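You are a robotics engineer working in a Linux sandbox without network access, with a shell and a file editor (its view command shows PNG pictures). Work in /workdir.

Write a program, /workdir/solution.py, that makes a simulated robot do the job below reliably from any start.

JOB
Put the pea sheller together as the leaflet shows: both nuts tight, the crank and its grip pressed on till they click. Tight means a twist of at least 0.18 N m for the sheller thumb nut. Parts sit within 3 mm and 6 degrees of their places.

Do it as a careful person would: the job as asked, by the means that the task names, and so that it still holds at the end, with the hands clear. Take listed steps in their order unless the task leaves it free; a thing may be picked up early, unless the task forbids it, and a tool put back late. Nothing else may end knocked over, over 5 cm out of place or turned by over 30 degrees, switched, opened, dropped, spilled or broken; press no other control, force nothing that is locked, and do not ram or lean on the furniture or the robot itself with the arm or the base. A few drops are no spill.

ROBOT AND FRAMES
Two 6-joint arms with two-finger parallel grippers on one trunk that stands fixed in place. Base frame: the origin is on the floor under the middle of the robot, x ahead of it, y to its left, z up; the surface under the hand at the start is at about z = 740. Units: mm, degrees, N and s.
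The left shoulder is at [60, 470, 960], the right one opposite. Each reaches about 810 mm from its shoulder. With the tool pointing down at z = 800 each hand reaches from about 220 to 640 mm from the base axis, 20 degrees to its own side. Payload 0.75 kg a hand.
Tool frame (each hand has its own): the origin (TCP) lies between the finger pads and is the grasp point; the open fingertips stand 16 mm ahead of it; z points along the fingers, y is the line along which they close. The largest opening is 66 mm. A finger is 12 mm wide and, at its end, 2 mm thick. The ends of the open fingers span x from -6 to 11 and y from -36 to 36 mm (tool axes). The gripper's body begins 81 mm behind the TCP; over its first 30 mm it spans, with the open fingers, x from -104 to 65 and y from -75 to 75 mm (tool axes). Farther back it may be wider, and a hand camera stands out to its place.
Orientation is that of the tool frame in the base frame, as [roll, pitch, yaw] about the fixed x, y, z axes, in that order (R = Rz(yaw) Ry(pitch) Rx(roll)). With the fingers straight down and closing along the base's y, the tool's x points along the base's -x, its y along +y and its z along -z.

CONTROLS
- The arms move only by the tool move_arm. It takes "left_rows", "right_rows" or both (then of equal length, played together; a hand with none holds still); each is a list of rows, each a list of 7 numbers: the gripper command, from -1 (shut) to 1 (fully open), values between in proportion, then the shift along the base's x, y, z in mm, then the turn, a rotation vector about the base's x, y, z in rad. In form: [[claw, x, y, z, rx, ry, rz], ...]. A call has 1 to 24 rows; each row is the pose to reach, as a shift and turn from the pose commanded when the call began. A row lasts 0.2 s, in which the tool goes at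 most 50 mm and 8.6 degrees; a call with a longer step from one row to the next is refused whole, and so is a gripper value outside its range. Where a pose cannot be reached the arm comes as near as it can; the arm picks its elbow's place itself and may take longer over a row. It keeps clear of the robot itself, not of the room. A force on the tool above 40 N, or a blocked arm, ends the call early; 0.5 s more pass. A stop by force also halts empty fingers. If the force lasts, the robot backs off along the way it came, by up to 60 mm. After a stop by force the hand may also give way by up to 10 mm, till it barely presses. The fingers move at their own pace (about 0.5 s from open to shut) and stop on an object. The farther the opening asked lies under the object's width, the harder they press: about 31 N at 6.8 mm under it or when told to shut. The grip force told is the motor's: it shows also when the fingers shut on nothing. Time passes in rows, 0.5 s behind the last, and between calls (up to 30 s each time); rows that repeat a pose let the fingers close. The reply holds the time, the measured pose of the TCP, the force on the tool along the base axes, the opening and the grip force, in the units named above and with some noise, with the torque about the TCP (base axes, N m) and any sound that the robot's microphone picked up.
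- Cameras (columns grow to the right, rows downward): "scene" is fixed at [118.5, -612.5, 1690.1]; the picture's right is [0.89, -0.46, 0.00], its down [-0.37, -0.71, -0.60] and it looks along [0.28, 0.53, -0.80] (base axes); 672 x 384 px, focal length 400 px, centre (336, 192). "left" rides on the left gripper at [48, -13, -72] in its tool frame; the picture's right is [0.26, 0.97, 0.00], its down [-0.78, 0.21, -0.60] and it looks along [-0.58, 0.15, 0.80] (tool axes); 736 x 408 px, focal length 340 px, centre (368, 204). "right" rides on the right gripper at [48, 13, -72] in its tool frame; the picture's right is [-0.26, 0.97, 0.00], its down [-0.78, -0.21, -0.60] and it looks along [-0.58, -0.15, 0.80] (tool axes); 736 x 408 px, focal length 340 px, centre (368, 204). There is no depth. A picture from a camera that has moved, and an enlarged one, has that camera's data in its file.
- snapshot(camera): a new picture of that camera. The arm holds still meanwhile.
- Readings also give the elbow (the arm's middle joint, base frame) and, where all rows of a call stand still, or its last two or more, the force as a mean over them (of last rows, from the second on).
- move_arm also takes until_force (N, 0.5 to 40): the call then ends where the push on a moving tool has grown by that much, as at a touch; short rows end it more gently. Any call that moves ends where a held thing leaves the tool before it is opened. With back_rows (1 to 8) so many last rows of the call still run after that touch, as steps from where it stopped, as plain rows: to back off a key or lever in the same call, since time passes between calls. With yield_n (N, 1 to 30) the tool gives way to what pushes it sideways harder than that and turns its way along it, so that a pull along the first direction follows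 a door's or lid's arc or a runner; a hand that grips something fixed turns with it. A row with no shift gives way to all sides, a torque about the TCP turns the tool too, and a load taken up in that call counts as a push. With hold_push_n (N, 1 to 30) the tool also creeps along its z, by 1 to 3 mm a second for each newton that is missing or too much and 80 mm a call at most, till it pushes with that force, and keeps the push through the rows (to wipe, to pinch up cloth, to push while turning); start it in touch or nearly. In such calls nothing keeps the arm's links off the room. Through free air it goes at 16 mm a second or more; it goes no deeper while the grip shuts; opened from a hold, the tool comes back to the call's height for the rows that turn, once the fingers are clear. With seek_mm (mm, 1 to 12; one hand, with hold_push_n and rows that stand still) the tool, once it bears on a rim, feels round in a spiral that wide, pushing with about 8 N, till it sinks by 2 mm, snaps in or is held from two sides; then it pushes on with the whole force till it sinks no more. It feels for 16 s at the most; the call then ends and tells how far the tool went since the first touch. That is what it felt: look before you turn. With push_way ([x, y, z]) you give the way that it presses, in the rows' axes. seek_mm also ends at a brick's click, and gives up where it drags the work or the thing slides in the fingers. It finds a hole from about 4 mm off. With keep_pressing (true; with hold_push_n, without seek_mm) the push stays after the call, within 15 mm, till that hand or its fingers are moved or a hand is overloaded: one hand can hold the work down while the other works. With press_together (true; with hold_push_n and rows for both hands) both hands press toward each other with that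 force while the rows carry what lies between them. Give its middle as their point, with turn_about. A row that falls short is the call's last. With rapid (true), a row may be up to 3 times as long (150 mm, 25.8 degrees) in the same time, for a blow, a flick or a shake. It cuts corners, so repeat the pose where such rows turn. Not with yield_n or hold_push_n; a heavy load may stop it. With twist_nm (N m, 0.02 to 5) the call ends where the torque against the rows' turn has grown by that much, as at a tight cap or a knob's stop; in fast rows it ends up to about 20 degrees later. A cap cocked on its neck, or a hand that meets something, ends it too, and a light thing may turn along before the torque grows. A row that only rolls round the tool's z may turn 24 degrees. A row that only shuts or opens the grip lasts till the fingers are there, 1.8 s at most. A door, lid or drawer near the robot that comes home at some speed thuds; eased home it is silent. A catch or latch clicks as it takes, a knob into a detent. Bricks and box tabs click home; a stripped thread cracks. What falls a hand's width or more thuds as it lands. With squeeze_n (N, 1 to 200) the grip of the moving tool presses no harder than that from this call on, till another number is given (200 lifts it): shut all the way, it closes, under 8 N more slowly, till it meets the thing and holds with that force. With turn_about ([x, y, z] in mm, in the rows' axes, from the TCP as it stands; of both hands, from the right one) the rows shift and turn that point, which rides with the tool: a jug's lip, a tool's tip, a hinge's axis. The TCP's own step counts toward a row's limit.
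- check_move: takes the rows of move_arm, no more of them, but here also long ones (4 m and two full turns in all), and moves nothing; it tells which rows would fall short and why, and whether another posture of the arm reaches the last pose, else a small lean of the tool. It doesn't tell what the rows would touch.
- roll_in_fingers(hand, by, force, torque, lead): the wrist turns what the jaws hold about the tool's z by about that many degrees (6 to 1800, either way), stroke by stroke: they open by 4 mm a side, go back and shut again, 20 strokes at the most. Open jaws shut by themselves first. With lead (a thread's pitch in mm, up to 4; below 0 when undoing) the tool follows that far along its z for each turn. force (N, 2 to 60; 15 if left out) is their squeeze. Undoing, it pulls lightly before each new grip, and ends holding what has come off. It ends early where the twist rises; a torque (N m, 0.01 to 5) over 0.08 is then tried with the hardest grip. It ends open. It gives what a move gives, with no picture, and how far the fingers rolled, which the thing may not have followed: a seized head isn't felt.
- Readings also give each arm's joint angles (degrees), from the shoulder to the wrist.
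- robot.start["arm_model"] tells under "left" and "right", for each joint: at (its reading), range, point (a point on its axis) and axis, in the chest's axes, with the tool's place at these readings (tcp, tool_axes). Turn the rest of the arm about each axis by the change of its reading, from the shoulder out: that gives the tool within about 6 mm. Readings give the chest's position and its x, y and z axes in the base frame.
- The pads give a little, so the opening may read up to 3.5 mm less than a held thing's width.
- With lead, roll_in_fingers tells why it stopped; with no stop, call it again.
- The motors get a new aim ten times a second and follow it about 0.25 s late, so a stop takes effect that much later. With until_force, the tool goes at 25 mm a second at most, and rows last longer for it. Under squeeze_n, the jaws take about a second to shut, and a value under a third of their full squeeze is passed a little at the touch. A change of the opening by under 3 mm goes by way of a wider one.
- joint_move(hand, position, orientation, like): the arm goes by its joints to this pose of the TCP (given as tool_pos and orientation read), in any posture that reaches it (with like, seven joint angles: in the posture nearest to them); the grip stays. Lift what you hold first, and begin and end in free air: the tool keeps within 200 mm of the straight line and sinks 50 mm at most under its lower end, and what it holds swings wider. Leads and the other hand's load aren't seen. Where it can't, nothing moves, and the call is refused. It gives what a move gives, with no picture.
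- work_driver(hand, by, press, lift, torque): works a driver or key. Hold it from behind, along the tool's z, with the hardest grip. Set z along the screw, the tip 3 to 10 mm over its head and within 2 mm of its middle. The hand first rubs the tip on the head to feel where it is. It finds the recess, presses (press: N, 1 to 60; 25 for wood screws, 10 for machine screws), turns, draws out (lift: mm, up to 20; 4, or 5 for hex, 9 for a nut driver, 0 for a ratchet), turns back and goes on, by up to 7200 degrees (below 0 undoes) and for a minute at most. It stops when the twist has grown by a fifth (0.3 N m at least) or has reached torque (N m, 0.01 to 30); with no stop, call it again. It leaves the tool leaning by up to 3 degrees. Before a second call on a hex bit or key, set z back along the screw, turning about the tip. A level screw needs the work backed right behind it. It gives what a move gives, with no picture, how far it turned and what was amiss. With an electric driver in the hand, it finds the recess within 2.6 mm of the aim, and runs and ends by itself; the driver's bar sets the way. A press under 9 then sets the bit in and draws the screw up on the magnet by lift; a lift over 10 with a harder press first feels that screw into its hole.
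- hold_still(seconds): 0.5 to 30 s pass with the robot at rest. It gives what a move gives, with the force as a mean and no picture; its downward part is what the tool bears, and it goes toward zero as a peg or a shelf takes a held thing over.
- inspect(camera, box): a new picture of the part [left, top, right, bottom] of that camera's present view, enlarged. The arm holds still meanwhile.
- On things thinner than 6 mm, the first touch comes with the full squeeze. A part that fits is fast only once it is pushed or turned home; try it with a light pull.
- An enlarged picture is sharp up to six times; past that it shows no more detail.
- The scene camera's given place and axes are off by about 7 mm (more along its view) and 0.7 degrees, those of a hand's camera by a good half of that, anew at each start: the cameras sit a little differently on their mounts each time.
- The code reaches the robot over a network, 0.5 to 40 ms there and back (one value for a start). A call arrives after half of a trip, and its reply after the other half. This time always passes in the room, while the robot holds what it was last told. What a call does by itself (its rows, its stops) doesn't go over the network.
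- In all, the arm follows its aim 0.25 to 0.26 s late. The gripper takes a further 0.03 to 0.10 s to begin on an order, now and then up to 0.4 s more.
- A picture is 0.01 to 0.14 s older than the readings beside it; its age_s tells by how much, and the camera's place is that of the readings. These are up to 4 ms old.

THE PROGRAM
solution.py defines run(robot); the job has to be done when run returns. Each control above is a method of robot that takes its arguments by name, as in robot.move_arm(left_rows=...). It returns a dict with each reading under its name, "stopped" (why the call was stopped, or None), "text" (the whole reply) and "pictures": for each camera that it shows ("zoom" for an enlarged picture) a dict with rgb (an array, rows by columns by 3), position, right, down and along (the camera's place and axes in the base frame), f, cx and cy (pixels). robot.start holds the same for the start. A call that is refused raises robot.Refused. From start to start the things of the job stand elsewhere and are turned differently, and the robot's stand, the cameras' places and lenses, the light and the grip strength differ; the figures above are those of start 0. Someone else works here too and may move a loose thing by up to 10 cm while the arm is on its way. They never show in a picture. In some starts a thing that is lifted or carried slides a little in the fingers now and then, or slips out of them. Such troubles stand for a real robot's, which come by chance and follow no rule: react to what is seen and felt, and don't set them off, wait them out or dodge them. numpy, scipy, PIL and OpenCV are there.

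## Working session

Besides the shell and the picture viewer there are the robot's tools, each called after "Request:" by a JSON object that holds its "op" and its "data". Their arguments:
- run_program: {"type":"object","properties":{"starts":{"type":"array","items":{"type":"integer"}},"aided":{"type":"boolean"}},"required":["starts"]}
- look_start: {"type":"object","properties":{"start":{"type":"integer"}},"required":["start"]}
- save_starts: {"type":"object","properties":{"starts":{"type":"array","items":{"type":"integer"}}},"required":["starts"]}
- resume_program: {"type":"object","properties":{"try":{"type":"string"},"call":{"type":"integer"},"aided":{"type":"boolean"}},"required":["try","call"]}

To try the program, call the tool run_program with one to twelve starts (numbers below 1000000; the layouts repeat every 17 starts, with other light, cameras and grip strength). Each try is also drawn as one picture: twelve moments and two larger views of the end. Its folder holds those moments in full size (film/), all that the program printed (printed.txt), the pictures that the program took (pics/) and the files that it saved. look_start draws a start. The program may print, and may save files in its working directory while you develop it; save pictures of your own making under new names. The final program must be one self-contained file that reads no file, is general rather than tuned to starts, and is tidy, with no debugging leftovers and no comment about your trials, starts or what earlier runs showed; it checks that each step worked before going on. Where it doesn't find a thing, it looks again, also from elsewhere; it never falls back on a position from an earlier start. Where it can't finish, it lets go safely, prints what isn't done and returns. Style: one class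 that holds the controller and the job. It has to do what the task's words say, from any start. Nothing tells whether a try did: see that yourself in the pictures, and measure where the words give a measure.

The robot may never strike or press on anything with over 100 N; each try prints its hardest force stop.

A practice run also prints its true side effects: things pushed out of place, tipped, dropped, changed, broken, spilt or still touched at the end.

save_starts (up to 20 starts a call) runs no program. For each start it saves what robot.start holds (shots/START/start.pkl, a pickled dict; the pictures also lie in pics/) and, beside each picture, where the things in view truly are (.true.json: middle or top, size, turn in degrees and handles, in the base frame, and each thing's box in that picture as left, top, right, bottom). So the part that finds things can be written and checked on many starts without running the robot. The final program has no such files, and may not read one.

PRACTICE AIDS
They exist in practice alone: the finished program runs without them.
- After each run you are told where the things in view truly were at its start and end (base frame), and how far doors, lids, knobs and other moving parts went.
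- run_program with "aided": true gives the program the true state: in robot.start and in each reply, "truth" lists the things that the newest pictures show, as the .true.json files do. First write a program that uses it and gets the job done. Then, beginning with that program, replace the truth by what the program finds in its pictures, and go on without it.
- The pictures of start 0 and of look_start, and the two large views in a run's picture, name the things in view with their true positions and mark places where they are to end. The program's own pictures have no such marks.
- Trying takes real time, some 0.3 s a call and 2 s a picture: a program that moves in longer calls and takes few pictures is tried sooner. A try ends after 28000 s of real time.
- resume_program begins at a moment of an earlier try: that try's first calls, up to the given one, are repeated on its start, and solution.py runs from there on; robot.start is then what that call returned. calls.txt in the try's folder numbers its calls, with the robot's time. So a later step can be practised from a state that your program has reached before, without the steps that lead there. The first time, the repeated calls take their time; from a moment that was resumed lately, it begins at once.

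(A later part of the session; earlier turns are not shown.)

```bash
cd /workdir && wc -l src/*.py && cat src/j_job.py
```

```text
   246 src/a_geom.py
   266 src/b_shapes.py
   262 src/c_view.py
   171 src/d_kin.py
   225 src/e_arm.py
   151 src/f_plan.py
   311 src/g_find.py
   118 src/h_grasp.py
   288 src/i_handle.py
   302 src/j_job.py
  2340 total

    # ------------------------------------------------------------ bringing the frame within reach

    def grounded(self, place):
        """Whether the frame or its crank would touch a board there."""
        outline = apply(place, [(x, y, 5) for x, y in [*itertools.product((-85, 85), (-105, 105)), (150, 0)]])
        return self.room(outline[None], np.zeros(5), [self.furniture[arm.name + " board"] for arm in self.arms])[0] < 2

    def berth(self):
        """Where the frame should stand: both studs under a hand that points straight down, the crank's side free."""
        middle = np.mean([self.furniture[arm.name + " board"][1][1, 3] for arm in self.arms])
        facing = 90 * np.sign(heading(self.frame[:3, 0]))
        nuts = np.mean([thing.centre for thing in self.things if thing.kind is NUT] or [self.arms[0].shoulder], axis=0)
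        nearer = min(self.arms, key=lambda arm: np.linalg.norm(arm.shoulder - nuts))

        def cost(place):
            studs = apply(place, [(x, 20, 0) for x in (-62, 62)])
            excess = {arm: np.maximum(np.linalg.norm((studs - arm.shoulder)[:, :2], axis=1) - 535, 0) for arm in self.arms}
            return (np.sum(np.min(list(excess.values()), axis=0) ** 2) / 10 + min(excess[nearer].max(), 60) + abs(place[1, 3]) / 10
                    + 500 * self.grounded(place) + 3 * max(abs(wrapped(heading(place[:3, 0]) - facing)) - 12, 0)
                    + 30 * (place is not self.frame))

        x = max(self.top[0, 0] + 85, 345)
        return min([self.frame] + [pose((x, middle + y, self.table), turn(Z, facing)) for y in range(-75, 76, 5)], key=cost)

    def towing(self, arm, frames, pins):
        """Ways for an arm to keep hold of one of those guide pins while the frame takes those poses: cost and tool poses."""
        turns = frames[:, :3, :3] @ frames[0, :3, :3].T
        tools = []
        for pin, follows, yaw, tilt in itertools.product(pins, (0, 1), range(0, 360, 20), range(-45, 46, 15)):
            rotations = (turns if follows else np.eye(3)[None]) @ turn(Z, yaw) @ turn(Y, 180 + tilt)
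            tools.append(np.tile(np.eye(4), (len(frames), 1, 1)))
            tools[-1][:, :3, :3], tools[-1][:, :3, 3] = rotations, frames[:, :3] @ np.r_[pin, 1] - rotations @ (3.5, 0, 10)
        tools = np.array(tools)
        costs, joints = self.strain(arm, tools)
        costs = np.where(np.abs(np.diff(joints, axis=1)).max((1, 2)) < 15, costs.max(1), np.inf)
        for k in (len(frames) - 1, len(frames) // 2, 0):
            self.frame, live = frames[k], np.isfinite(costs)
            costs[live] = np.maximum(costs[live], self.rate(arm, None, tools[live, k], 10, 0 * Z, 3))
        return [(costs[k], tools[k]) for k in np.argsort(costs)[:100] if np.isfinite(costs[k])]

    def trailing(self, pin, shift):
        """The poses that the frame takes as it trails behind one pin; its friction acts about 70 mm from its middle."""
        frames, count = [self.frame], 2 + int(np.linalg.norm(shift) / 6)
        for _ in range(count):
            lever = frames[-1][:3, :3] @ pin * (1, 1, 0)
            rotation = rot(np.cross(lever, shift / count) / (70 ** 2 + lever @ lever)) @ frames[-1][:3, :3]
            frames.append(pose(apply(frames[-1], pin) + shift / count - rotation @ pin, rotation))
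        return np.array(frames)

    def tow_plan(self, goal):
        """The frame's poses and the tool poses that slide it toward the goal, with both hands if both reach it."""
        frames = np.array([self.frame, *self.between(self.frame, goal, 6)])
        left, right = self.arms
        while len(frames) > 2:
            pairs = itertools.product(*(self.towing(arm, frames, PINS[PINS[:, 0] * arm.side * frames[-1, 1, 0] > 0]) for arm in self.arms))
            for (_, ours), (_, theirs) in sorted(pairs, key=lambda pair: pair[0][0] + pair[1][0]):
                some = [0, len(frames) // 2, -1]
                if self.apart(*self.arm_balls(left, left.inverse(ours[some]), 16), right, right.inverse(theirs[some]), 16).min() > 35:
                    return frames, {left: ours, right: theirs}
            frames = frames[:len(frames) // 2 + 1]
        ways = []
        for arm, pin, share in itertools.product(self.arms, PINS, (0.5, 0.8)):
            frames = self.trailing(pin, share * (apply(goal, pin) - apply(self.frame, pin)))
            remaining = np.linalg.norm(apply(frames[-1], PINS) - apply(goal, PINS), axis=1).mean()
            ways += [(cost + remaining / 8 + 20 * self.grounded(frames[-1]), frames, {arm: tools})
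                     for cost, tools in self.towing(arm, frames, [pin])[:1]]
        if not ways:
            raise Setback("no hand reaches the frame")
        return min(ways, key=lambda way: way[0])[1:]

    def tow(self, frames, paths):
        """Slides the frame over the table by its guide pins."""
        for arm in self.arms:
            if arm not in paths:
                self.park(arm)
        for arm, tools in paths.items():
            self.fingers(arm, 16)
            self.travel(arm, arm.inverse(tools[0] @ pose((0, 0, -STANDOFF))))
            self.reach_in(arm, self.check_frame(arm) @ inv(frames[0]) @ tools[0])
        try:
            for arm in paths:
                self.fingers(arm, 0)
            if any(abs(arm.width - 5.2) > 2.5 for arm in paths):
                raise Setback("a hand missed its pin")
            self.doubt_frame(*((3, 6) if len(paths) == 2 else (8, 10)))
            self.play({arm: arm.aims(arm.inverse(tools))[0] for arm, tools in paths.items()}, 0.15)
            lags = {arm: np.clip((tools[-1] - arm.tool)[:3, 3] * (1, 1, 0), -12, 12) for arm, tools in paths.items()}
            self.play({arm: arm.aims(arm.inverse(shifted(paths[arm][-1], lag))[None])[0] for arm, lag in lags.items()}, 0.1)
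            meant, reached = ([apply(tool, (3.5, 0, 10)) for tool in tools]
                              for tools in zip(*((tools[-1], arm.tool) for arm, tools in paths.items())))
            rotation = turn(Z, heading(reached[-1] - reached[0]) - heading(meant[-1] - meant[0]))
            self.frame = pose((np.mean(reached, 0) - rotation @ np.mean(meant, 0)) * (1, 1, 0), rotation) @ frames[-1] @ inv(frames[0]) @ self.frame
        finally:
            self.relax(*paths)
            for arm in paths:
                self.fingers(arm, 16)
            for arm in paths:
                self.back_off(arm)
        for arm in paths:
            self.check_frame(arm)

    def site_frame(self):
        """Clears the frame's way and draws it to where the hands can work on it from above."""
        for _ in range(16):
            goal = self.berth()
            if np.linalg.norm(offset(self.frame, goal) * (100, 100, 100, 1, 1, 1)) < 12:
                return
            try:
                frames, paths = self.tow_plan(goal)
                lane = [(FRAME.shape, place) for place in [*frames[3::4], frames[-1], *self.between(frames[-1], goal, 25)]]
                in_way = [thing for thing in self.things if thing.seat is None
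                          and self.room(thing.corners[None], np.zeros(len(thing.corners)), lane)[0] < 8]
                if in_way:
                    plan = self.prepare(in_way[0], keep_out=lane)
                    self.pick(in_way[0], plan)
                    self.put_down(plan.arm, plan.spot)
                else:
                    self.tow(frames, paths)
            except Setback as setback:
                self.recover(setback)
        raise Setback("the frame couldn't be drawn within reach")

    # ------------------------------------------------------------ tightening a nut

    def over_nut(self, arm, place, height, wrist=-STROKE / 2):
        """The tool pose that pinches a nut from straight above, at that height over its place and that wrist angle."""
        tool = pose(apply(place, (0, 0, 22.5 + height)), np.diag([-1., 1, -1]))
        return tool @ spin(Z, wrist - arm.inverse(tool)[5]) @ pose((-1, 0, 0))

    def take_nut(self, arm, tool):
        self.straight(arm, tool, 0.2, free=False)
        self.settle(arm, tool, across=1.3, along=2.2, degrees=2.5, tries=4)
        self.relax(arm, lean=0.5)
        self.fingers(arm, 0)
        if abs(arm.width - 25.5) > 3:
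            raise Setback("the fingers didn't close on the thumb nut as they should")

    def wind_back(self, arm, place, height):
        """Lets go of a nut and turns the hand back above it."""
        self.relax(arm)
        self.fingers(arm, NUT_OPENING)
        self.straight(arm, self.over_nut(arm, place, height + 13, arm.joints[5]), 0.25)
        self.roll(arm, -STROKE / 2 - arm.joints[5])

    def tighten(self, seat):
        """Screws a nut down, stroke by stroke, till it withstands the twist twice running."""
        place = self.frame @ seat.place
        arm = min(self.arms, key=lambda arm: self.strain(arm, self.over_nut(arm, place, STANDOFF, 0)[None])[0][0])
        self.park(self.other(arm))
        self.fingers(arm, NUT_OPENING)
        self.travel(arm, arm.inverse(self.over_nut(arm, place, 40)))
        place, firm = self.check_frame(arm) @ seat.place, False
        self.straight(arm, self.over_nut(arm, place, seat.height + 15), 0.3)
        try:
            for _ in range(14):
                self.take_nut(arm, self.over_nut(arm, place, seat.height))
                before = arm.joints[5]
                if not firm:
                    firm = (self.roll(arm, STROKE / 2 - before, sink=1.0, twist_nm=0.9 * TIGHT)
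                            or self.reply[arm.name + "_moment"][2] > 0.8 * TIGHT)
                elif firm := self.roll(arm, 60, 5, twist_nm=1.5 * TIGHT) or self.reply[arm.name + "_moment"][2] > TIGHT:
                    seat.height = 0.0
                    return
                seat.height = max(seat.height - (arm.joints[5] - before) / 360, 0)
                self.wind_back(arm, place, seat.height)
            raise Setback("the thumb nut doesn't get tight")
        finally:
            self.relax(arm)
            self.fingers(arm, NUT_OPENING)
            self.back_off(arm)
            self.doubt_frame(1, 2)

    # ------------------------------------------------------------ pressing a part on

    def press_home(self, arm, seat, tool):
        """Pushes the load on toward a tool pose, a little harder each time, till it is heard to snap in.

        If nothing is heard, a light pull tells whether it is fast all the same."""
        way = self.frame[:3, :3] @ seat.way
        self.doubt_frame(1, 2)
        for beyond in range(0, 22, 3):
            if not self.snapped:
                self.follow(arm, arm.inverse(shifted(tool, beyond * way)), 0.12, free=False)
        if not self.snapped:
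            self.relax(arm)
            pressed = arm.tool
            self.straight(arm, shifted(pressed, -12 * way), 0.12, free=False)
            if (pressed - arm.tool)[:3, 3] @ way > 7:
                raise Setback("the %s didn't click" % seat.kind.name)

    def sight_crank(self, arm, seen):
        """The crank turns with its roller: moves its seat and that of its grip to where it is seen to hang."""
        (crank,), (grip,) = self.steps[-2:]
        crank.thing.pose = place = seen @ crank.place
        view = self.close_up(arm, crank.thing)
        others = self.bodies([crank.thing]) + ([] if arm.load is None else [(arm.load.shape, arm.tool @ arm.hold)])
        fits = [view.fit(CRANK.shape, place @ spin(Z, a), spread((0.3, 0.3, 6), (0.3, 0.3, 0.7)), others)
                for a in (0, -5, 5, -10, 10, -16, 16, -24, 24)]
        best = max(fits, key=lambda fit: fit.score)
        if best.score > 0.45 and best.length > 40:
            change = crank.place @ pose(rotation=rot(offset(place, best.pose)[2] * Z)) @ inv(crank.place)
            crank.place, grip.place = change @ crank.place, change @ grip.place
        return best

    # ------------------------------------------------------------ the job

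    def mount(self, arm, seat):
        """Sets the load in its seat and lets go."""
        thing, self.snapped = arm.load, False
        try:
            tool = self.insert(arm, seat)
            if seat.kind in (CRANK, GRIP):
                self.press_home(arm, seat, tool)
        except Setback:
            if arm.load is not None:
                self.withdraw(arm, seat)
            raise
        self.release(arm, 2.5)
        thing.seat, seat.thing, seat.height = seat, thing, seat.proud * (seat.kind is NUT)

    def loose(self, kind):
        return [thing for thing in self.things if thing.kind is kind and thing.seat is None]

    def fit_part(self, seat, moves):
        """Makes one move with a part for that seat: into the seat, or to a spot from which it can get there."""
        thing = min(self.loose(seat.kind), key=lambda thing: np.linalg.norm(thing.centre - (self.frame @ seat.place)[:3, 3]))
        plan = self.prepare(thing, goal=self.seat_costs(thing, seat), patience=4 + 3 * moves)
        self.mishaps.append((plan.arm, plan.tool))
        self.pick(thing, plan)
        self.mishaps.pop()
        if plan.spot is None:
            self.mount(plan.arm, seat)
        else:
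            self.put_down(plan.arm, plan.spot)

    def recover(self, setback):
        """Frees the hands, makes sure of the frame, and looks for what got lost."""
        print("setback:", setback)
        for _ in range(3):
            try:
                for arm in self.arms:
                    if arm.load is not None:
                        self.set_aside(arm)
                arm = self.nearest(self.frame)
                self.park(self.other(arm))
                self.fingers(arm, OPENING)
                self.find_frame(arm)
                return self.search(rounds=1)
            except Setback as another:
                print("setback:", another)
                if all(arm.load is None for arm in self.arms):
                    return
        raise Setback("the hands can't be freed")

    def install(self, seat):
        """Gets a part into a seat, and makes sure that it sits there."""
        searches = 0
        for moves in range(14):
            try:
                if seat.thing is None and self.loose(seat.kind):
                    self.fit_part(seat, moves)
                elif seat.thing is None:
                    if (searches := searches + 1) > 2:
                        break
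                    self.search()
                if seat.thing is not None:
                    if seat.kind is NUT:
                        self.verify(seat)
                        self.tighten(seat)
                    self.verify(seat)
                    seat.done = True
                    return
            except Setback as setback:
                self.recover(setback)
        raise Setback("the %s couldn't be fitted" % seat.kind.name)

    def leave(self):
        """Puts down what the hands hold and takes them clear."""
        for action, arm in itertools.product((self.set_aside, self.park), self.arms):
            try:
                if action == self.park or arm.load is not None:
                    action(arm)
            except Setback as setback:
                print("setback:", setback)

    def work(self):
        try:
            self.survey()
            self.site_frame()
            for seat in itertools.chain(*self.steps):
                self.install(seat)
        except Setback as setback:
            print("stopped:", setback)
        finally:
            self.leave()
        undone = [seat.kind.name for seat in itertools.chain(*self.steps) if not seat.done]
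        print("not done: " + ", ".join(undone) if undone else "The pea sheller is put together.")


def run(robot):
    PeaSheller(robot).work()
```

```bash
cd /workdir && cat src/h_grasp.py src/b_shapes.py
```

```text
    # ------------------------------------------------------------ choosing grasps

    @staticmethod
    def strain(arm, tools, least_slack=1.0):
        """How awkward each tool pose is for an arm (infinite if it won't do), and the joint angles."""
        joints = np.full(tools.shape[:-2] + (6,), np.nan)
        downward = tools[..., 2, 2] < -0.3
        joints[downward] = arm.inverse(tools[downward])
        slack = arm.slack(joints)
        tilt = np.degrees(np.arccos(np.clip(-tools[..., 2, 2], -1, 1)))
        costs = (tilt / 35) ** 2 + np.maximum(18 - slack, 0) / 6 + np.maximum(np.abs(joints[..., 3]) - 80, 0) / 25
        return np.where(slack > least_slack, costs, np.inf), joints

    def rate(self, arm, thing, tools, width, exit, gap, leeway=0.0):
        """The cost of pinching a part with each tool pose, coming and going both empty and with the part.

        Leeway loosens the margins for the joints (in degrees) and for clearance (in mm)."""
        costs, joints = self.strain(arm, tools, 1 - leeway)
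        least = np.full(len(tools), 6.0)
        opened = min(width + 2 * gap, OPENING)
        for back, share, opening in ((0, 0, opened), (15, 0, opened), (STANDOFF, 0, opened), (0, 0.4, width), (0, 1, width)):
            live = np.flatnonzero(np.isfinite(costs))
            more, moved = self.strain(arm, pose(share * exit) @ tools[live] @ pose((0, 0, -back)), 1 - leeway)
            costs[live] = np.where(np.abs(moved - joints[live]).max(1) < 45, np.maximum(costs[live], more), np.inf)
            moved, live = moved[np.isfinite(costs[live])], live[np.isfinite(costs[live])]
            least[live] = np.minimum(least[live], self.clearance(arm, moved, opening, [thing], alone=True, enough=6))
            costs[least < -leeway] = np.inf
        return costs + (6 - least) ** 3 / 30

    def options(self, arm, thing, place, exit=30 * Z, gap=4.0, allowed=True):
        """For each of a part's grasps, the least cost of using it at a place, and the tool pose for that."""
        grasps = thing.kind.grasps
        tools = place @ thing.kind.twins @ np.array([grasp.tool for grasp in grasps])[:, None]
        widths, costs = np.array([grasp.width for grasp in grasps]), np.full(tools.shape[:2], np.inf)
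        for width in np.unique(widths):
            rows = (widths == width) & allowed
            costs[rows] = self.rate(arm, thing, tools[rows].reshape(-1, 4, 4), width, exit, gap).reshape(-1, tools.shape[1])
        turning = np.einsum("ij,cnij->cn", arm.tool[:3, :3], tools[..., :3, :3])
        costs += 0.15 * (3 - turning)
        for tool in [tool for hand, tool in self.mishaps if hand is arm]:
            costs += 2.5 * ((np.abs(tools - tool)[..., :3, :] / (0.2, 0.2, 0.2, 15)).max((2, 3)) < 1)
        return costs.min(1), tools[np.arange(len(tools)), costs.argmin(1)]

    def exit(self, seat):
        """The shift that takes a part from its seat to where it is lined up."""
        return -self.frame[:3, :3] @ seat.way * seat.lift

    def seat_costs(self, thing, seat):
        """For each arm, the cost of setting a part in its seat with each grasp."""
        ways = np.array([grasp.tool[:3, 2] for grasp in thing.kind.grasps])
        allowed = ways[:, 2] < (-0.45 if thing.kind in (CRANK, GRIP) else 2)
        return {arm: self.options(arm, thing, self.frame @ seat.place, self.exit(seat), 2.5, allowed)[0] for arm in self.arms}

    def spots(self, thing, up, keep_out=()):
        """Some poses in which a part could be put down on level ground, clear of everything; most near the frame."""
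        shape, middle = thing.shape, np.mean([self.furniture[arm.name + " board"][1][:3, 3] for arm in self.arms], axis=0)
        random = np.random.default_rng(round(self.reply["t"]))
        rotations = random.choice(thing.kind.attitudes([up], 15), 3000)
        centres = np.c_[random.uniform(self.top[0, 0] + 35, middle[0] + 125, 3000),
                        middle[1] + 430 * random.uniform(-1, 1, 3000) * random.uniform(0.3, 1, 3000), np.zeros(3000)]
        points = (shape.points[::1 + len(shape.points) // 60] - shape.centre) @ np.swapaxes(rotations, 1, 2) + centres[:, None]
        levels = self.ground(np.concatenate([points + (x, y, 0) for x in (-7, 7) for y in (-7, 7)], 1))
        lift = np.outer(levels[:, 0] - ((shape.corners - shape.centre) @ up).min(), Z)
        around = self.bodies([thing]) + [body for name, body in self.furniture.items() if "board" not in name]
        free = ((np.ptp(levels, axis=1) == 0) & (points[..., 0].min(1) > self.top[0, 0] + 20)
                & (self.room(points + lift[:, None], np.zeros(points.shape[1]), around + list(keep_out), 16) >= 16))
        return np.array([pose(centre - rotation @ shape.centre, rotation)
                         for centre, rotation in zip((centres + lift)[free], rotations[free])][:2000 // max(len(thing.kind.twins), 4)])

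    def rough_costs(self, arm, kind, places, costs):
        """For each place, the least of costs plus strain over the grasps, with no regard to clearance."""
        tools = np.array([grasp.tool for grasp in kind.grasps])
        upright = (places[0] @ kind.twins @ tools[:, None])[..., 2, 2].min(1) < -0.6
        least = np.full(len(places), np.inf)
        for k in [k for k in np.argsort(costs) if upright[k] and np.isfinite(costs[k])][:50]:
            least = np.minimum(least, costs[k] + self.strain(arm, places[:, None] @ kind.twins @ tools[k])[0].min(1))
        return least

    def plan(self, thing, goal=None, keep_out=(), patience=4.0):
        """The next move of a part: arm, grasp, tool pose to take it, and a spot to put it down, if any.

        Goal holds the costs at the seat.  The part is put down on the way only if that saves more than patience."""
        thing.square()
        kind, goal, plans = thing.kind, goal or {}, []
        base = np.array([grasp.cost for grasp in kind.grasps])
        picks = {arm: self.options(arm, thing, thing.pose) for arm in self.arms}
        righting = np.array([(kind.twins @ grasp.tool)[:, :3, 2] @ kind.ups[0] for grasp in kind.grasps]).min(1) < -0.7

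        def offer(arm, costs, spot=None):
            totals = base + picks[arm][0] + costs
            plans.append((totals.min(), Plan(arm, kind.grasps[totals.argmin()], picks[arm][1][totals.argmin()], spot)))

        for arm in goal:
            offer(arm, goal[arm])
        for up in kind.ups:
            if any(cost < patience + (4 if up is kind.ups[0] else 16) for cost, _ in plans):
                break
            places = self.spots(thing, up, keep_out)
            if not len(places):
                continue
            handy = np.min([self.rough_costs(arm, kind, places, np.where(righting, base, np.inf))
                            for arm in self.arms if not goal or np.isfinite(goal[arm]).any()] + [np.full(len(places), 15)], axis=0)
            onward = 14 + handy + np.linalg.norm(places[:, :3, 3] - (self.frame if goal else thing.pose)[:3, 3], axis=1) / 60
            finish = np.min([onward] + [self.rough_costs(arm, kind, places, base + goal[arm]) for arm in goal], axis=0)
            for arm in self.arms:
                totals = self.rough_costs(arm, kind, places, base + picks[arm][0]) + finish + onward / 10
                for tried, k in enumerate(k for k in np.argsort(totals)[:30] if np.isfinite(totals[k])):
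                    if tried >= 8 and (up is not kind.ups[0] or patience + totals[k] > min(cost for cost, _ in plans) - 2):
                        break
                    rest = min([onward[k]] + [(base + costs + self.options(other, thing, places[k], allowed=np.isfinite(costs))[0]).min()
                                              for other, costs in goal.items()])
                    offer(arm, patience + rest + self.options(arm, thing, places[k], allowed=np.isfinite(picks[arm][0]))[0], places[k])
        cost, best = min(plans, key=lambda pair: pair[0], default=(np.inf, None))
        if not np.isfinite(cost):
            self.lose(thing, thing.centre)
            raise Setback("no grasp reaches the " + thing.kind.name)
        return best

# ---------------------------------------------------------------- the things

def studs():
    return [piece for x in (-62, 62) for piece in lathe((x, 20, 0), Z, [(3, 140.2), (3, 162.5), (1.2, 165)])]


def frame_shape():
    pieces = box((-77.4, 77.4), (-101.6, 101.6), (0, 10.5), 0.3) + studs()
    for side in (-1, 1):
        x = (side * 62 - 5.8, side * 62 + 5.8)
        pieces += box(x, (-28.9, 28.9), (10.5, 59.2))
        for end in (-1, 1):
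            pieces += box(x, (end * 11.15, end * 28.9), (59.2, 140.2))
            pieces += slab(x, [(end * 28.9, 39.5), (end * 52, 61.5), (end * 52, 69.4), (end * 28.9, 69.4)])
            pieces += lathe((side * 62, end * 42, 0), Z, [(2.9, 69.4), (2.9, 87.5), (1.2, 89.5)])
            pieces += box((side * 45.4, side * 48.9), (end * 36, end * 92.3), (10.5, 16.4), 0.5)
            pieces += box((-36, 36), (end * (64.1 + side * 31.7), end * (64.1 + side * 35.2)), (10.5, 16.4), 0.5)
    return Shape(pieces, 3.0)


def fork_shape():
    pieces = box((-6.7, 6.7), (-10.4, 10.4), (0, 8.7))
    for side in (-1, 1):
        pieces += box((-6.7, 6.7), (side * 5.6, side * 10.4), (8.7, 48.8))
        pieces += box((side * 6.7, side * 10), (-15, 15), (0, 8.7))
        for end in (-1, 1):
            pieces += box((side * 6.7, side * 10), (end * 5.6, end * 15), (8.7, 48.8))
    return Shape(pieces, 1.5)


def block_shape():
    pieces = box((-6.7, 6.7), (-10.4, 10.4), (0, 13.7)) + lathe((0, 0, 0), Z, [(3.5, 13.7), (3.5, 22.6), (2.3, 24.1)])
    return Shape(pieces + box((-10, -6.7), (-15, 15), (0, 13.7)) + box((6.7, 10), (-15, 15), (0, 13.7)), 1.2)


def roller_shape(driven):
    pieces = lathe((0, 0, 0), Z, [(13.5, -36.2), (15, -34.7), (15, 34.7), (13.5, 36.2)])
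    for side, end in ((-1, 76.2), (1, 82 if driven else 76.2)):
        pieces += lathe((0, 0, 0), side * Z, [(7.5, 36.2), (7.5, 51.5)])
        pieces += lathe((0, 0, 0), side * Z, [(5, 51.5), (5, end)])
    return Shape(pieces + (lathe((0, 0, 0), Z, [(3.9, 82), (3.9, 98.8), (2.5, 100.2)]) if driven else []))


def guide_shape():
    pieces = box((-25, 25), (-20, 20), (11.5, 14.5)) + box((-55, 55), (-3.9, 3.9), (0, 11.5))
    for side in (-1, 1):
        pieces += box((side * 22.2, side * 25), (-20, 20), (14.5, 28.5))
        pieces += lathe((side * 62, 0, 0), Z, [(7.9, 0), (7.9, 11)])
        pieces += rim((side * 62, 0, 11), Z, 3.6) + rim((side * 62, 0, 0), Z, 3.6)
    return Shape(pieces)


def catcher_shape():
    pieces = box((-42.5, 42.5), (-29, 29), (0, 3.2))
    for side in (-1, 1):
        pieces += box((side * 39.7, side * 42.5), (-29, 29), (3.2, 29.3))
        pieces += box((-39.7, 39.7), (side * 26.2, side * 29), (3.2, 29.3))
    return Shape(pieces, 2.5)


def bridge_shape():
    pieces = box((-74, 74), (-26.1, 28.8), (0, 8)) + box((-29.5, 29.5), (-5.8, 5.8), (8, 23.5), 0.5)
    for x, z in itertools.product((-62, 62), (0, 8)):
        pieces += rim((x, 20, z), Z, 3.7, 1.5)
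    return Shape(pieces, 2.5)


def crank_shape():
    pieces = lathe((0, 0, 0), Z, [(12, 0), (12, 21.3), (11, 22.3)]) + box((10, 44), (-6.7, 6.7), (0, 7.9))
    pieces += lathe((52, 0, 0), Z, [(10, 0), (10, 8.9)]) + lathe((52, 0, 0), Z, [(3.5, 8.9), (3.5, 27.4), (2.5, 28.4)])
    return Shape(pieces + rim((0, 0, 0), Z, 4.5), 1.5)


def grip_shape():
    pieces = lathe((0, 0, 0), Z, [(9.5, 0), (9.5, 22)]) + rim((0, 0, 0), Z, 4)
    return Shape(pieces + lathe((0, 0, 0), Z, [(9.5, 22), (11, 28.3), (10.9, 34.8), (6.9, 40)]), 1.2)


def nut_shape():
    pieces = lathe((0, 0, 0), Z, [(7.3, 0), (7.3, 5.7)]) + lathe((0, 0, 0), Z, [(13.55, 5.7), (13.55, 16.3), (13.1, 17)])
    return Shape(pieces + rim((0, 0, 17), Z, 4.1) + rim((0, 0, 0), Z, 4.1), 1.2)


def spring_shape():
    pieces = lathe((0, 0, 0), Z, [(6.7, 0.3), (6.7, 17.5)])
    return Shape(pieces + rim((0, 0, 17.5), Z, 4) + rim((0, 0, 0.3), Z, 4), 1.0)


@functools.cache
def finger_shape(width):
    """The two fingers in the tool's axes."""
    pieces = []
    for side in (-1, 1):
        def cut(z, x0, x1):
            inner, outer = (side * (width / 2 - 0.34 + slope * (15 - z)) for slope in (0.0975, 0.408))
            return [(x0, inner, z), (x1, inner, z), (x1, outer + side * 0.05, z), (x0, outer + side * 0.05, z)]
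        tip, front, rear = (loft(cut(15, -0.5, 9.8), cut(-2.4, -6.6, 13.5)),
                            loft(cut(-2.4, 3.3, 13.5), cut(-30, 8.9, 19.4)),
                            loft(cut(-2.4, -6.6, 3.3), cut(-30, -16.2, -6.3)))
        tip[0].lines, front[0].lines, rear[0].lines = tip[0].lines[:8], front[0].lines[:4], rear[0].lines[:4]
        root = loft(cut(-30, -16.2, 19.4), cut(-60, -26, 29))
        root[0].lines = []
        pieces += tip + front + rear + root
    return Shape(pieces, 1.5)


@functools.cache
def hand_balls(width):
    """Points with radii that cover a gripper, in the tool's axes."""
    balls = []
    for back in (0, 3, 6.5, 10, 14, 18, 23, 28, 33, 39, 46, 54, 63, 74, 86):
        radius = max(0.0, (back - 25) * 0.08)
        rear, front = max(-0.5 - 0.35 * back, -26), min(9.8 + 0.27 * back, 29)
        inner, outer = (width / 2 + min(slope * back, most) for slope, most in ((0.09, 6), (0.41, 27)))
        for x in np.linspace(rear + radius, front - radius, 4 if back < 12 else 6):
            for y in np.linspace(inner + radius, outer + 0.3 - radius, 1 + (back > 1) + (back > 25)):
                balls += [(x, side * y, 15.5 - back, radius) for side in (-1, 1)]
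    balls += [(x, y, -96, 15) for x in (-12, 12) for y in range(-64, 65, 16)]
    balls += [(x, y, z, 18) for x in (-45, -68, -90) for y in (-12, 12) for z in (-104, -128)]
    balls += [(x, 0, z, radius) for x, z, radius in ((56, -76, 24), (40, -100, 20), (0, -135, 42), (0, -190, 45))]
    return np.array(balls)


Pinch = collections.namedtuple("Pinch", "point axis width cost pads", defaults=(0.0, ((3.5, 0, 10), (3.5, 0, 12.5))))
Grasp = collections.namedtuple("Grasp", "tool width cost")


class Kind:
    """A sort of part: its shape and paints, how it lies, and where the fingers may pinch it.

    It looks the same after a turn about its z by 360 / order degrees, and end for end if reversible.
    Ups are the directions in it that may point up when it lies; it is put down with the first one up.
    The tilt of a vague part can't be read from its edges, so that part is taken to lie flat."""

    def __init__(self, name, shape, paints, order, ups=(Z,), pinches=(), reversible=False, vague=False):
        self.name, self.shape, self.paints, self.ups = name, shape, paints.split(), ups
        self.order, self.reversible, self.vague = order, reversible, vague
        self.twins = np.array([spin(Z, a) @ pose(shape.centre) @ spin(X, flip) @ pose(-shape.centre)
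                               for flip in (0, 180)[:1 + reversible] for a in np.arange(order) * 360 / order])
        self.pinches = [Pinch(*pinch) for pinch in pinches]
        shape.paint = self.paints[0]
        if pinches:
            shape.size_doubt = 0.05 if vague else 0.006

    def grasps(self):
        """The tool poses, in the part, from which nothing but the pads touches it."""
        result = []
        for pinch in self.pinches:
            balls = hand_balls(pinch.width + 2)
            balls = np.vstack([balls - (0, 0, back, 0) for back in (0, 8, 20)])
            for degrees, side, pad in itertools.product(range(0, 360, 15), (1, -1), pinch.pads):
                way = turn(pinch.axis, degrees) @ (-Z if abs(pinch.axis[2]) < 0.5 else X)
                rotation = np.c_[np.cross(side * pinch.axis, way), side * pinch.axis, way]
                tool = pose(pinch.point - rotation @ pad, rotation)
                if (not any(np.abs(self.twins @ tool - grasp.tool).max((1, 2)).min() < 0.01 for grasp in result)
                        and (self.shape.distance(apply(tool, balls[:, :3])) - balls[:, 3]).min() > 0.3):
                    result.append(Grasp(tool, pinch.width, pinch.cost + pinch.pads.index(pad) ** 2))
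        return result

    def attitudes(self, ups, step):
        """Rotations that turn those directions up, with headings about step degrees apart."""
        result = []
        for up in ups:
            span = 360 / self.order if abs(up[2]) > 0.999 else 180 if self.reversible and abs(up[2]) < 0.01 else 360
            result += [turn(Z, a) @ swing(up, Z) for a in np.linspace(0, span, max(1, int(span / step)), endpoint=False)]
        return result

    def leanings(self, most, step):
        """Directions in the part, step degrees apart, that lie within most degrees of one of its ups."""
        directions = [turn(Z, a) @ turn(Y, polar) @ Z for polar in np.arange(0, 91 if self.reversible else 181, step)
                      for a in np.arange(0, 360 / self.order, step / max(np.sin(np.radians(polar)), 0.01))]
        ups = [twin[:3, :3] @ up for twin in self.twins for up in self.ups]
        return [d for d in directions if 1 < min(angle(d, up) for up in ups) <= most]


ROUND = 24
PINS = np.array(list(itertools.product((-62, 62), (-42, 42), (81,))), float)
FRAME = Kind("frame", frame_shape(), "blue", 2)
WHITE_CATCHER, YELLOW_CATCHER = (
    Kind(name, catcher_shape(), paint, 2, (Z, -Z, Y), [((0, 27.6, 20), Y, 2.8), ((41.1, 0, 20), X, 2.8, 0.5), ((0, 0, 12), Y, 58, 4)])
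    for name, paint in (("white pea catcher", "grey"), ("yellow hull catcher", "gold")))
FORK = Kind("bearing fork", fork_shape(), "gold", 2, (Z, X, Y, -Z),
            [((0, 10.3, 40), X, 20), ((0, 10.3, 24), X, 20, 2), ((8, 0, 40), Y, 30, 2), ((8, 0, 26), Y, 30, 2.5)])
GREEN_ROLLER, CREAM_ROLLER = (
    Kind(name, roller_shape(driven), paints, ROUND, (X,), [((0, 0, z), Y, 30, abs(z) / 12) for z in (0, -11, 11, -22, 22)], not driven)
    for name, paints, driven in (("green roller", "green grey", True), ("cream roller", "grey", False)))
ROLLERS = (GREEN_ROLLER, CREAM_ROLLER)
BLOCK = Kind("pressure block", block_shape(), "grey", 2, (Z, X, Y),
             [((0, 0, 10), X, 20), ((0, 7, 8), X, 20, 1.5), ((8, 0, 8), Y, 30, 3),
              *(((0, 0, 20.5), turn(Z, a) @ X, 7, 5, ((3.5, 0, 13.5),)) for a in (30, 60, 120, 150))])
SPRING = Kind("spring", spring_shape(), "grey", ROUND, (Z, X),
              [((0, 0, 11), Y, 13.4, 0, ((3.5, 0, 10), (3.5, 0, 12.5), (3.5, 0, 14)))], reversible=True, vague=True)
GUIDE = Kind("pod guide", guide_shape(), "grey", 2, (Z, -Z),
             [((0, 0, 21), X, 50), ((23.6, 0, 24), X, 2.8, 2), ((39, 0, 7), Y, 7.8, 3)])
BRIDGE = Kind("bridge", bridge_shape(), "blue", 1, (Z, -Z),
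              [((0, 0, 16), Y, 12), ((18, 0, 16), Y, 12, 2), ((-18, 0, 16), Y, 12, 2), ((0, 1.35, 5), Y, 54.9, 5)])
NUT = Kind("thumb nut", nut_shape(), "gold", ROUND, (Z, X, -Z), [((0, 0, 11.3), Y, 26.6, 0, ((3.5, 0, 9.2), (3.5, 0, 11.5)))])
CRANK = Kind("crank", crank_shape(), "red grey", 1, (Z, Y, -Y, -Z),
             [((0, 0, 13), Y, 24), ((0, 0, 16), X, 24, 2), ((0, 0, 11.2), Z, 22.3, 3)])
GRIP = Kind("crank grip", grip_shape(), "grey", ROUND, (Z, X, -Z), [((0, 0, 16), Y, 19), ((0, 0, 31), Y, 22, 2)])
KIT = [GREEN_ROLLER, CREAM_ROLLER, BRIDGE, WHITE_CATCHER, YELLOW_CATCHER, CRANK, GRIP, *2 * [GUIDE, FORK, BLOCK, NUT, SPRING]]

BOARD = Shape(box((-163, 163), (-138, 138), (0, 9)), 50)
BOARD_RIM = Shape(box((152.5, 160), (-135, 135), (9, 37)), 50)
CRADLES = Shape(box((-13, 13), (-68, -56), (-17, 3)) + box((-13, 13), (56, 68), (-17, 3)), 50)
LEAFLET = Shape(loft(*([(0, y, 0), (190, y, 0), (160, y, 290), (156, y, 290)] for y in (-212, 212))), 50)


class Seat:
    """A part's place on the frame.

    Coming along way, the part is lined up from lift mm off and meets the seat's mouth that far from its place.
    It stands proud by so many mm till it is screwed or pressed home."""

    def __init__(self, kind, position, mouth, lift=None, rotation=None, way=-Z, proud=0.0):
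        self.kind, self.place, self.way = kind, pose(position, rotation), way
        self.mouth, self.lift, self.proud = mouth, lift or mouth + 15, proud
        self.thing, self.height, self.done = None, proud, False


def leaflet_steps():
    level = turn(Y, 90)
    return [[Seat(WHITE_CATCHER, (0, -64.1, 10.5), 6), Seat(YELLOW_CATCHER, (0, 64.1, 10.5), 6)],
            [Seat(FORK, (x, 0, 59.2), 81) for x in (-62, 62)],
            [Seat(GREEN_ROLLER, (0, 0, 73), 40, 82, level)],
            [Seat(CREAM_ROLLER, (0, 0, 103), 10, 52, level)],
            [Seat(BLOCK, (x, 0, 108), 32.2) for x in (-62, 62)],
            [Seat(SPRING, (x, 0, 121.7), 10.4, 28) for x in (-62, 62)],
            [Seat(GUIDE, (0, y, 69.4), 20.1) for y in (-42, 42)],
            [Seat(BRIDGE, (0, 0, 140.2), 24.8)],
            [Seat(NUT, (x, 20, 148.2), 16.8, proud=6) for x in (-62, 62)],
            [Seat(CRANK, (82, 0, 73), 18.2, None, level, -X, 6)],
            [Seat(GRIP, (91, 0, 21), 19.5, None, level, -X, 6)]]


class Thing:
    """A part: where it is believed to be, how surely, and how well the last picture showed it.

    Merit tells how closely edges and outline agreed, support how much of the picture that explained."""

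    def __init__(self, kind, place, covariance=None, view=None, merit=0.0, support=0.0):
        self.kind, self.shape = kind, kind.shape
        self.pose, self.covariance, self.view = place, covariance, view
        self.merit, self.support, self.sightings, self.seat = merit, support, 1, None

    @property
    def centre(self):
        return apply(self.pose, self.shape.centre)

    @property
    def corners(self):
        return apply(self.pose, self.shape.corners)

    def square(self):
        """Turns the pose of a round part about its axis so that its y lies level."""
        if self.kind.order == ROUND and abs(self.pose[2, 2]) < 0.99:
            roll = spin(Z, heading(self.pose[2, :2]))
            self.pose, self.covariance = self.pose @ roll, adjoint(roll.T) @ self.covariance @ adjoint(roll.T).T

    def absorb(self, place, covariance):
        """Weighs in another estimate of the pose."""
        gain = self.covariance @ np.linalg.inv(self.covariance + covariance)
        self.pose = nudge(self.pose, gain @ offset(self.pose, place))
        self.covariance = self.covariance - gain @ self.covariance
```

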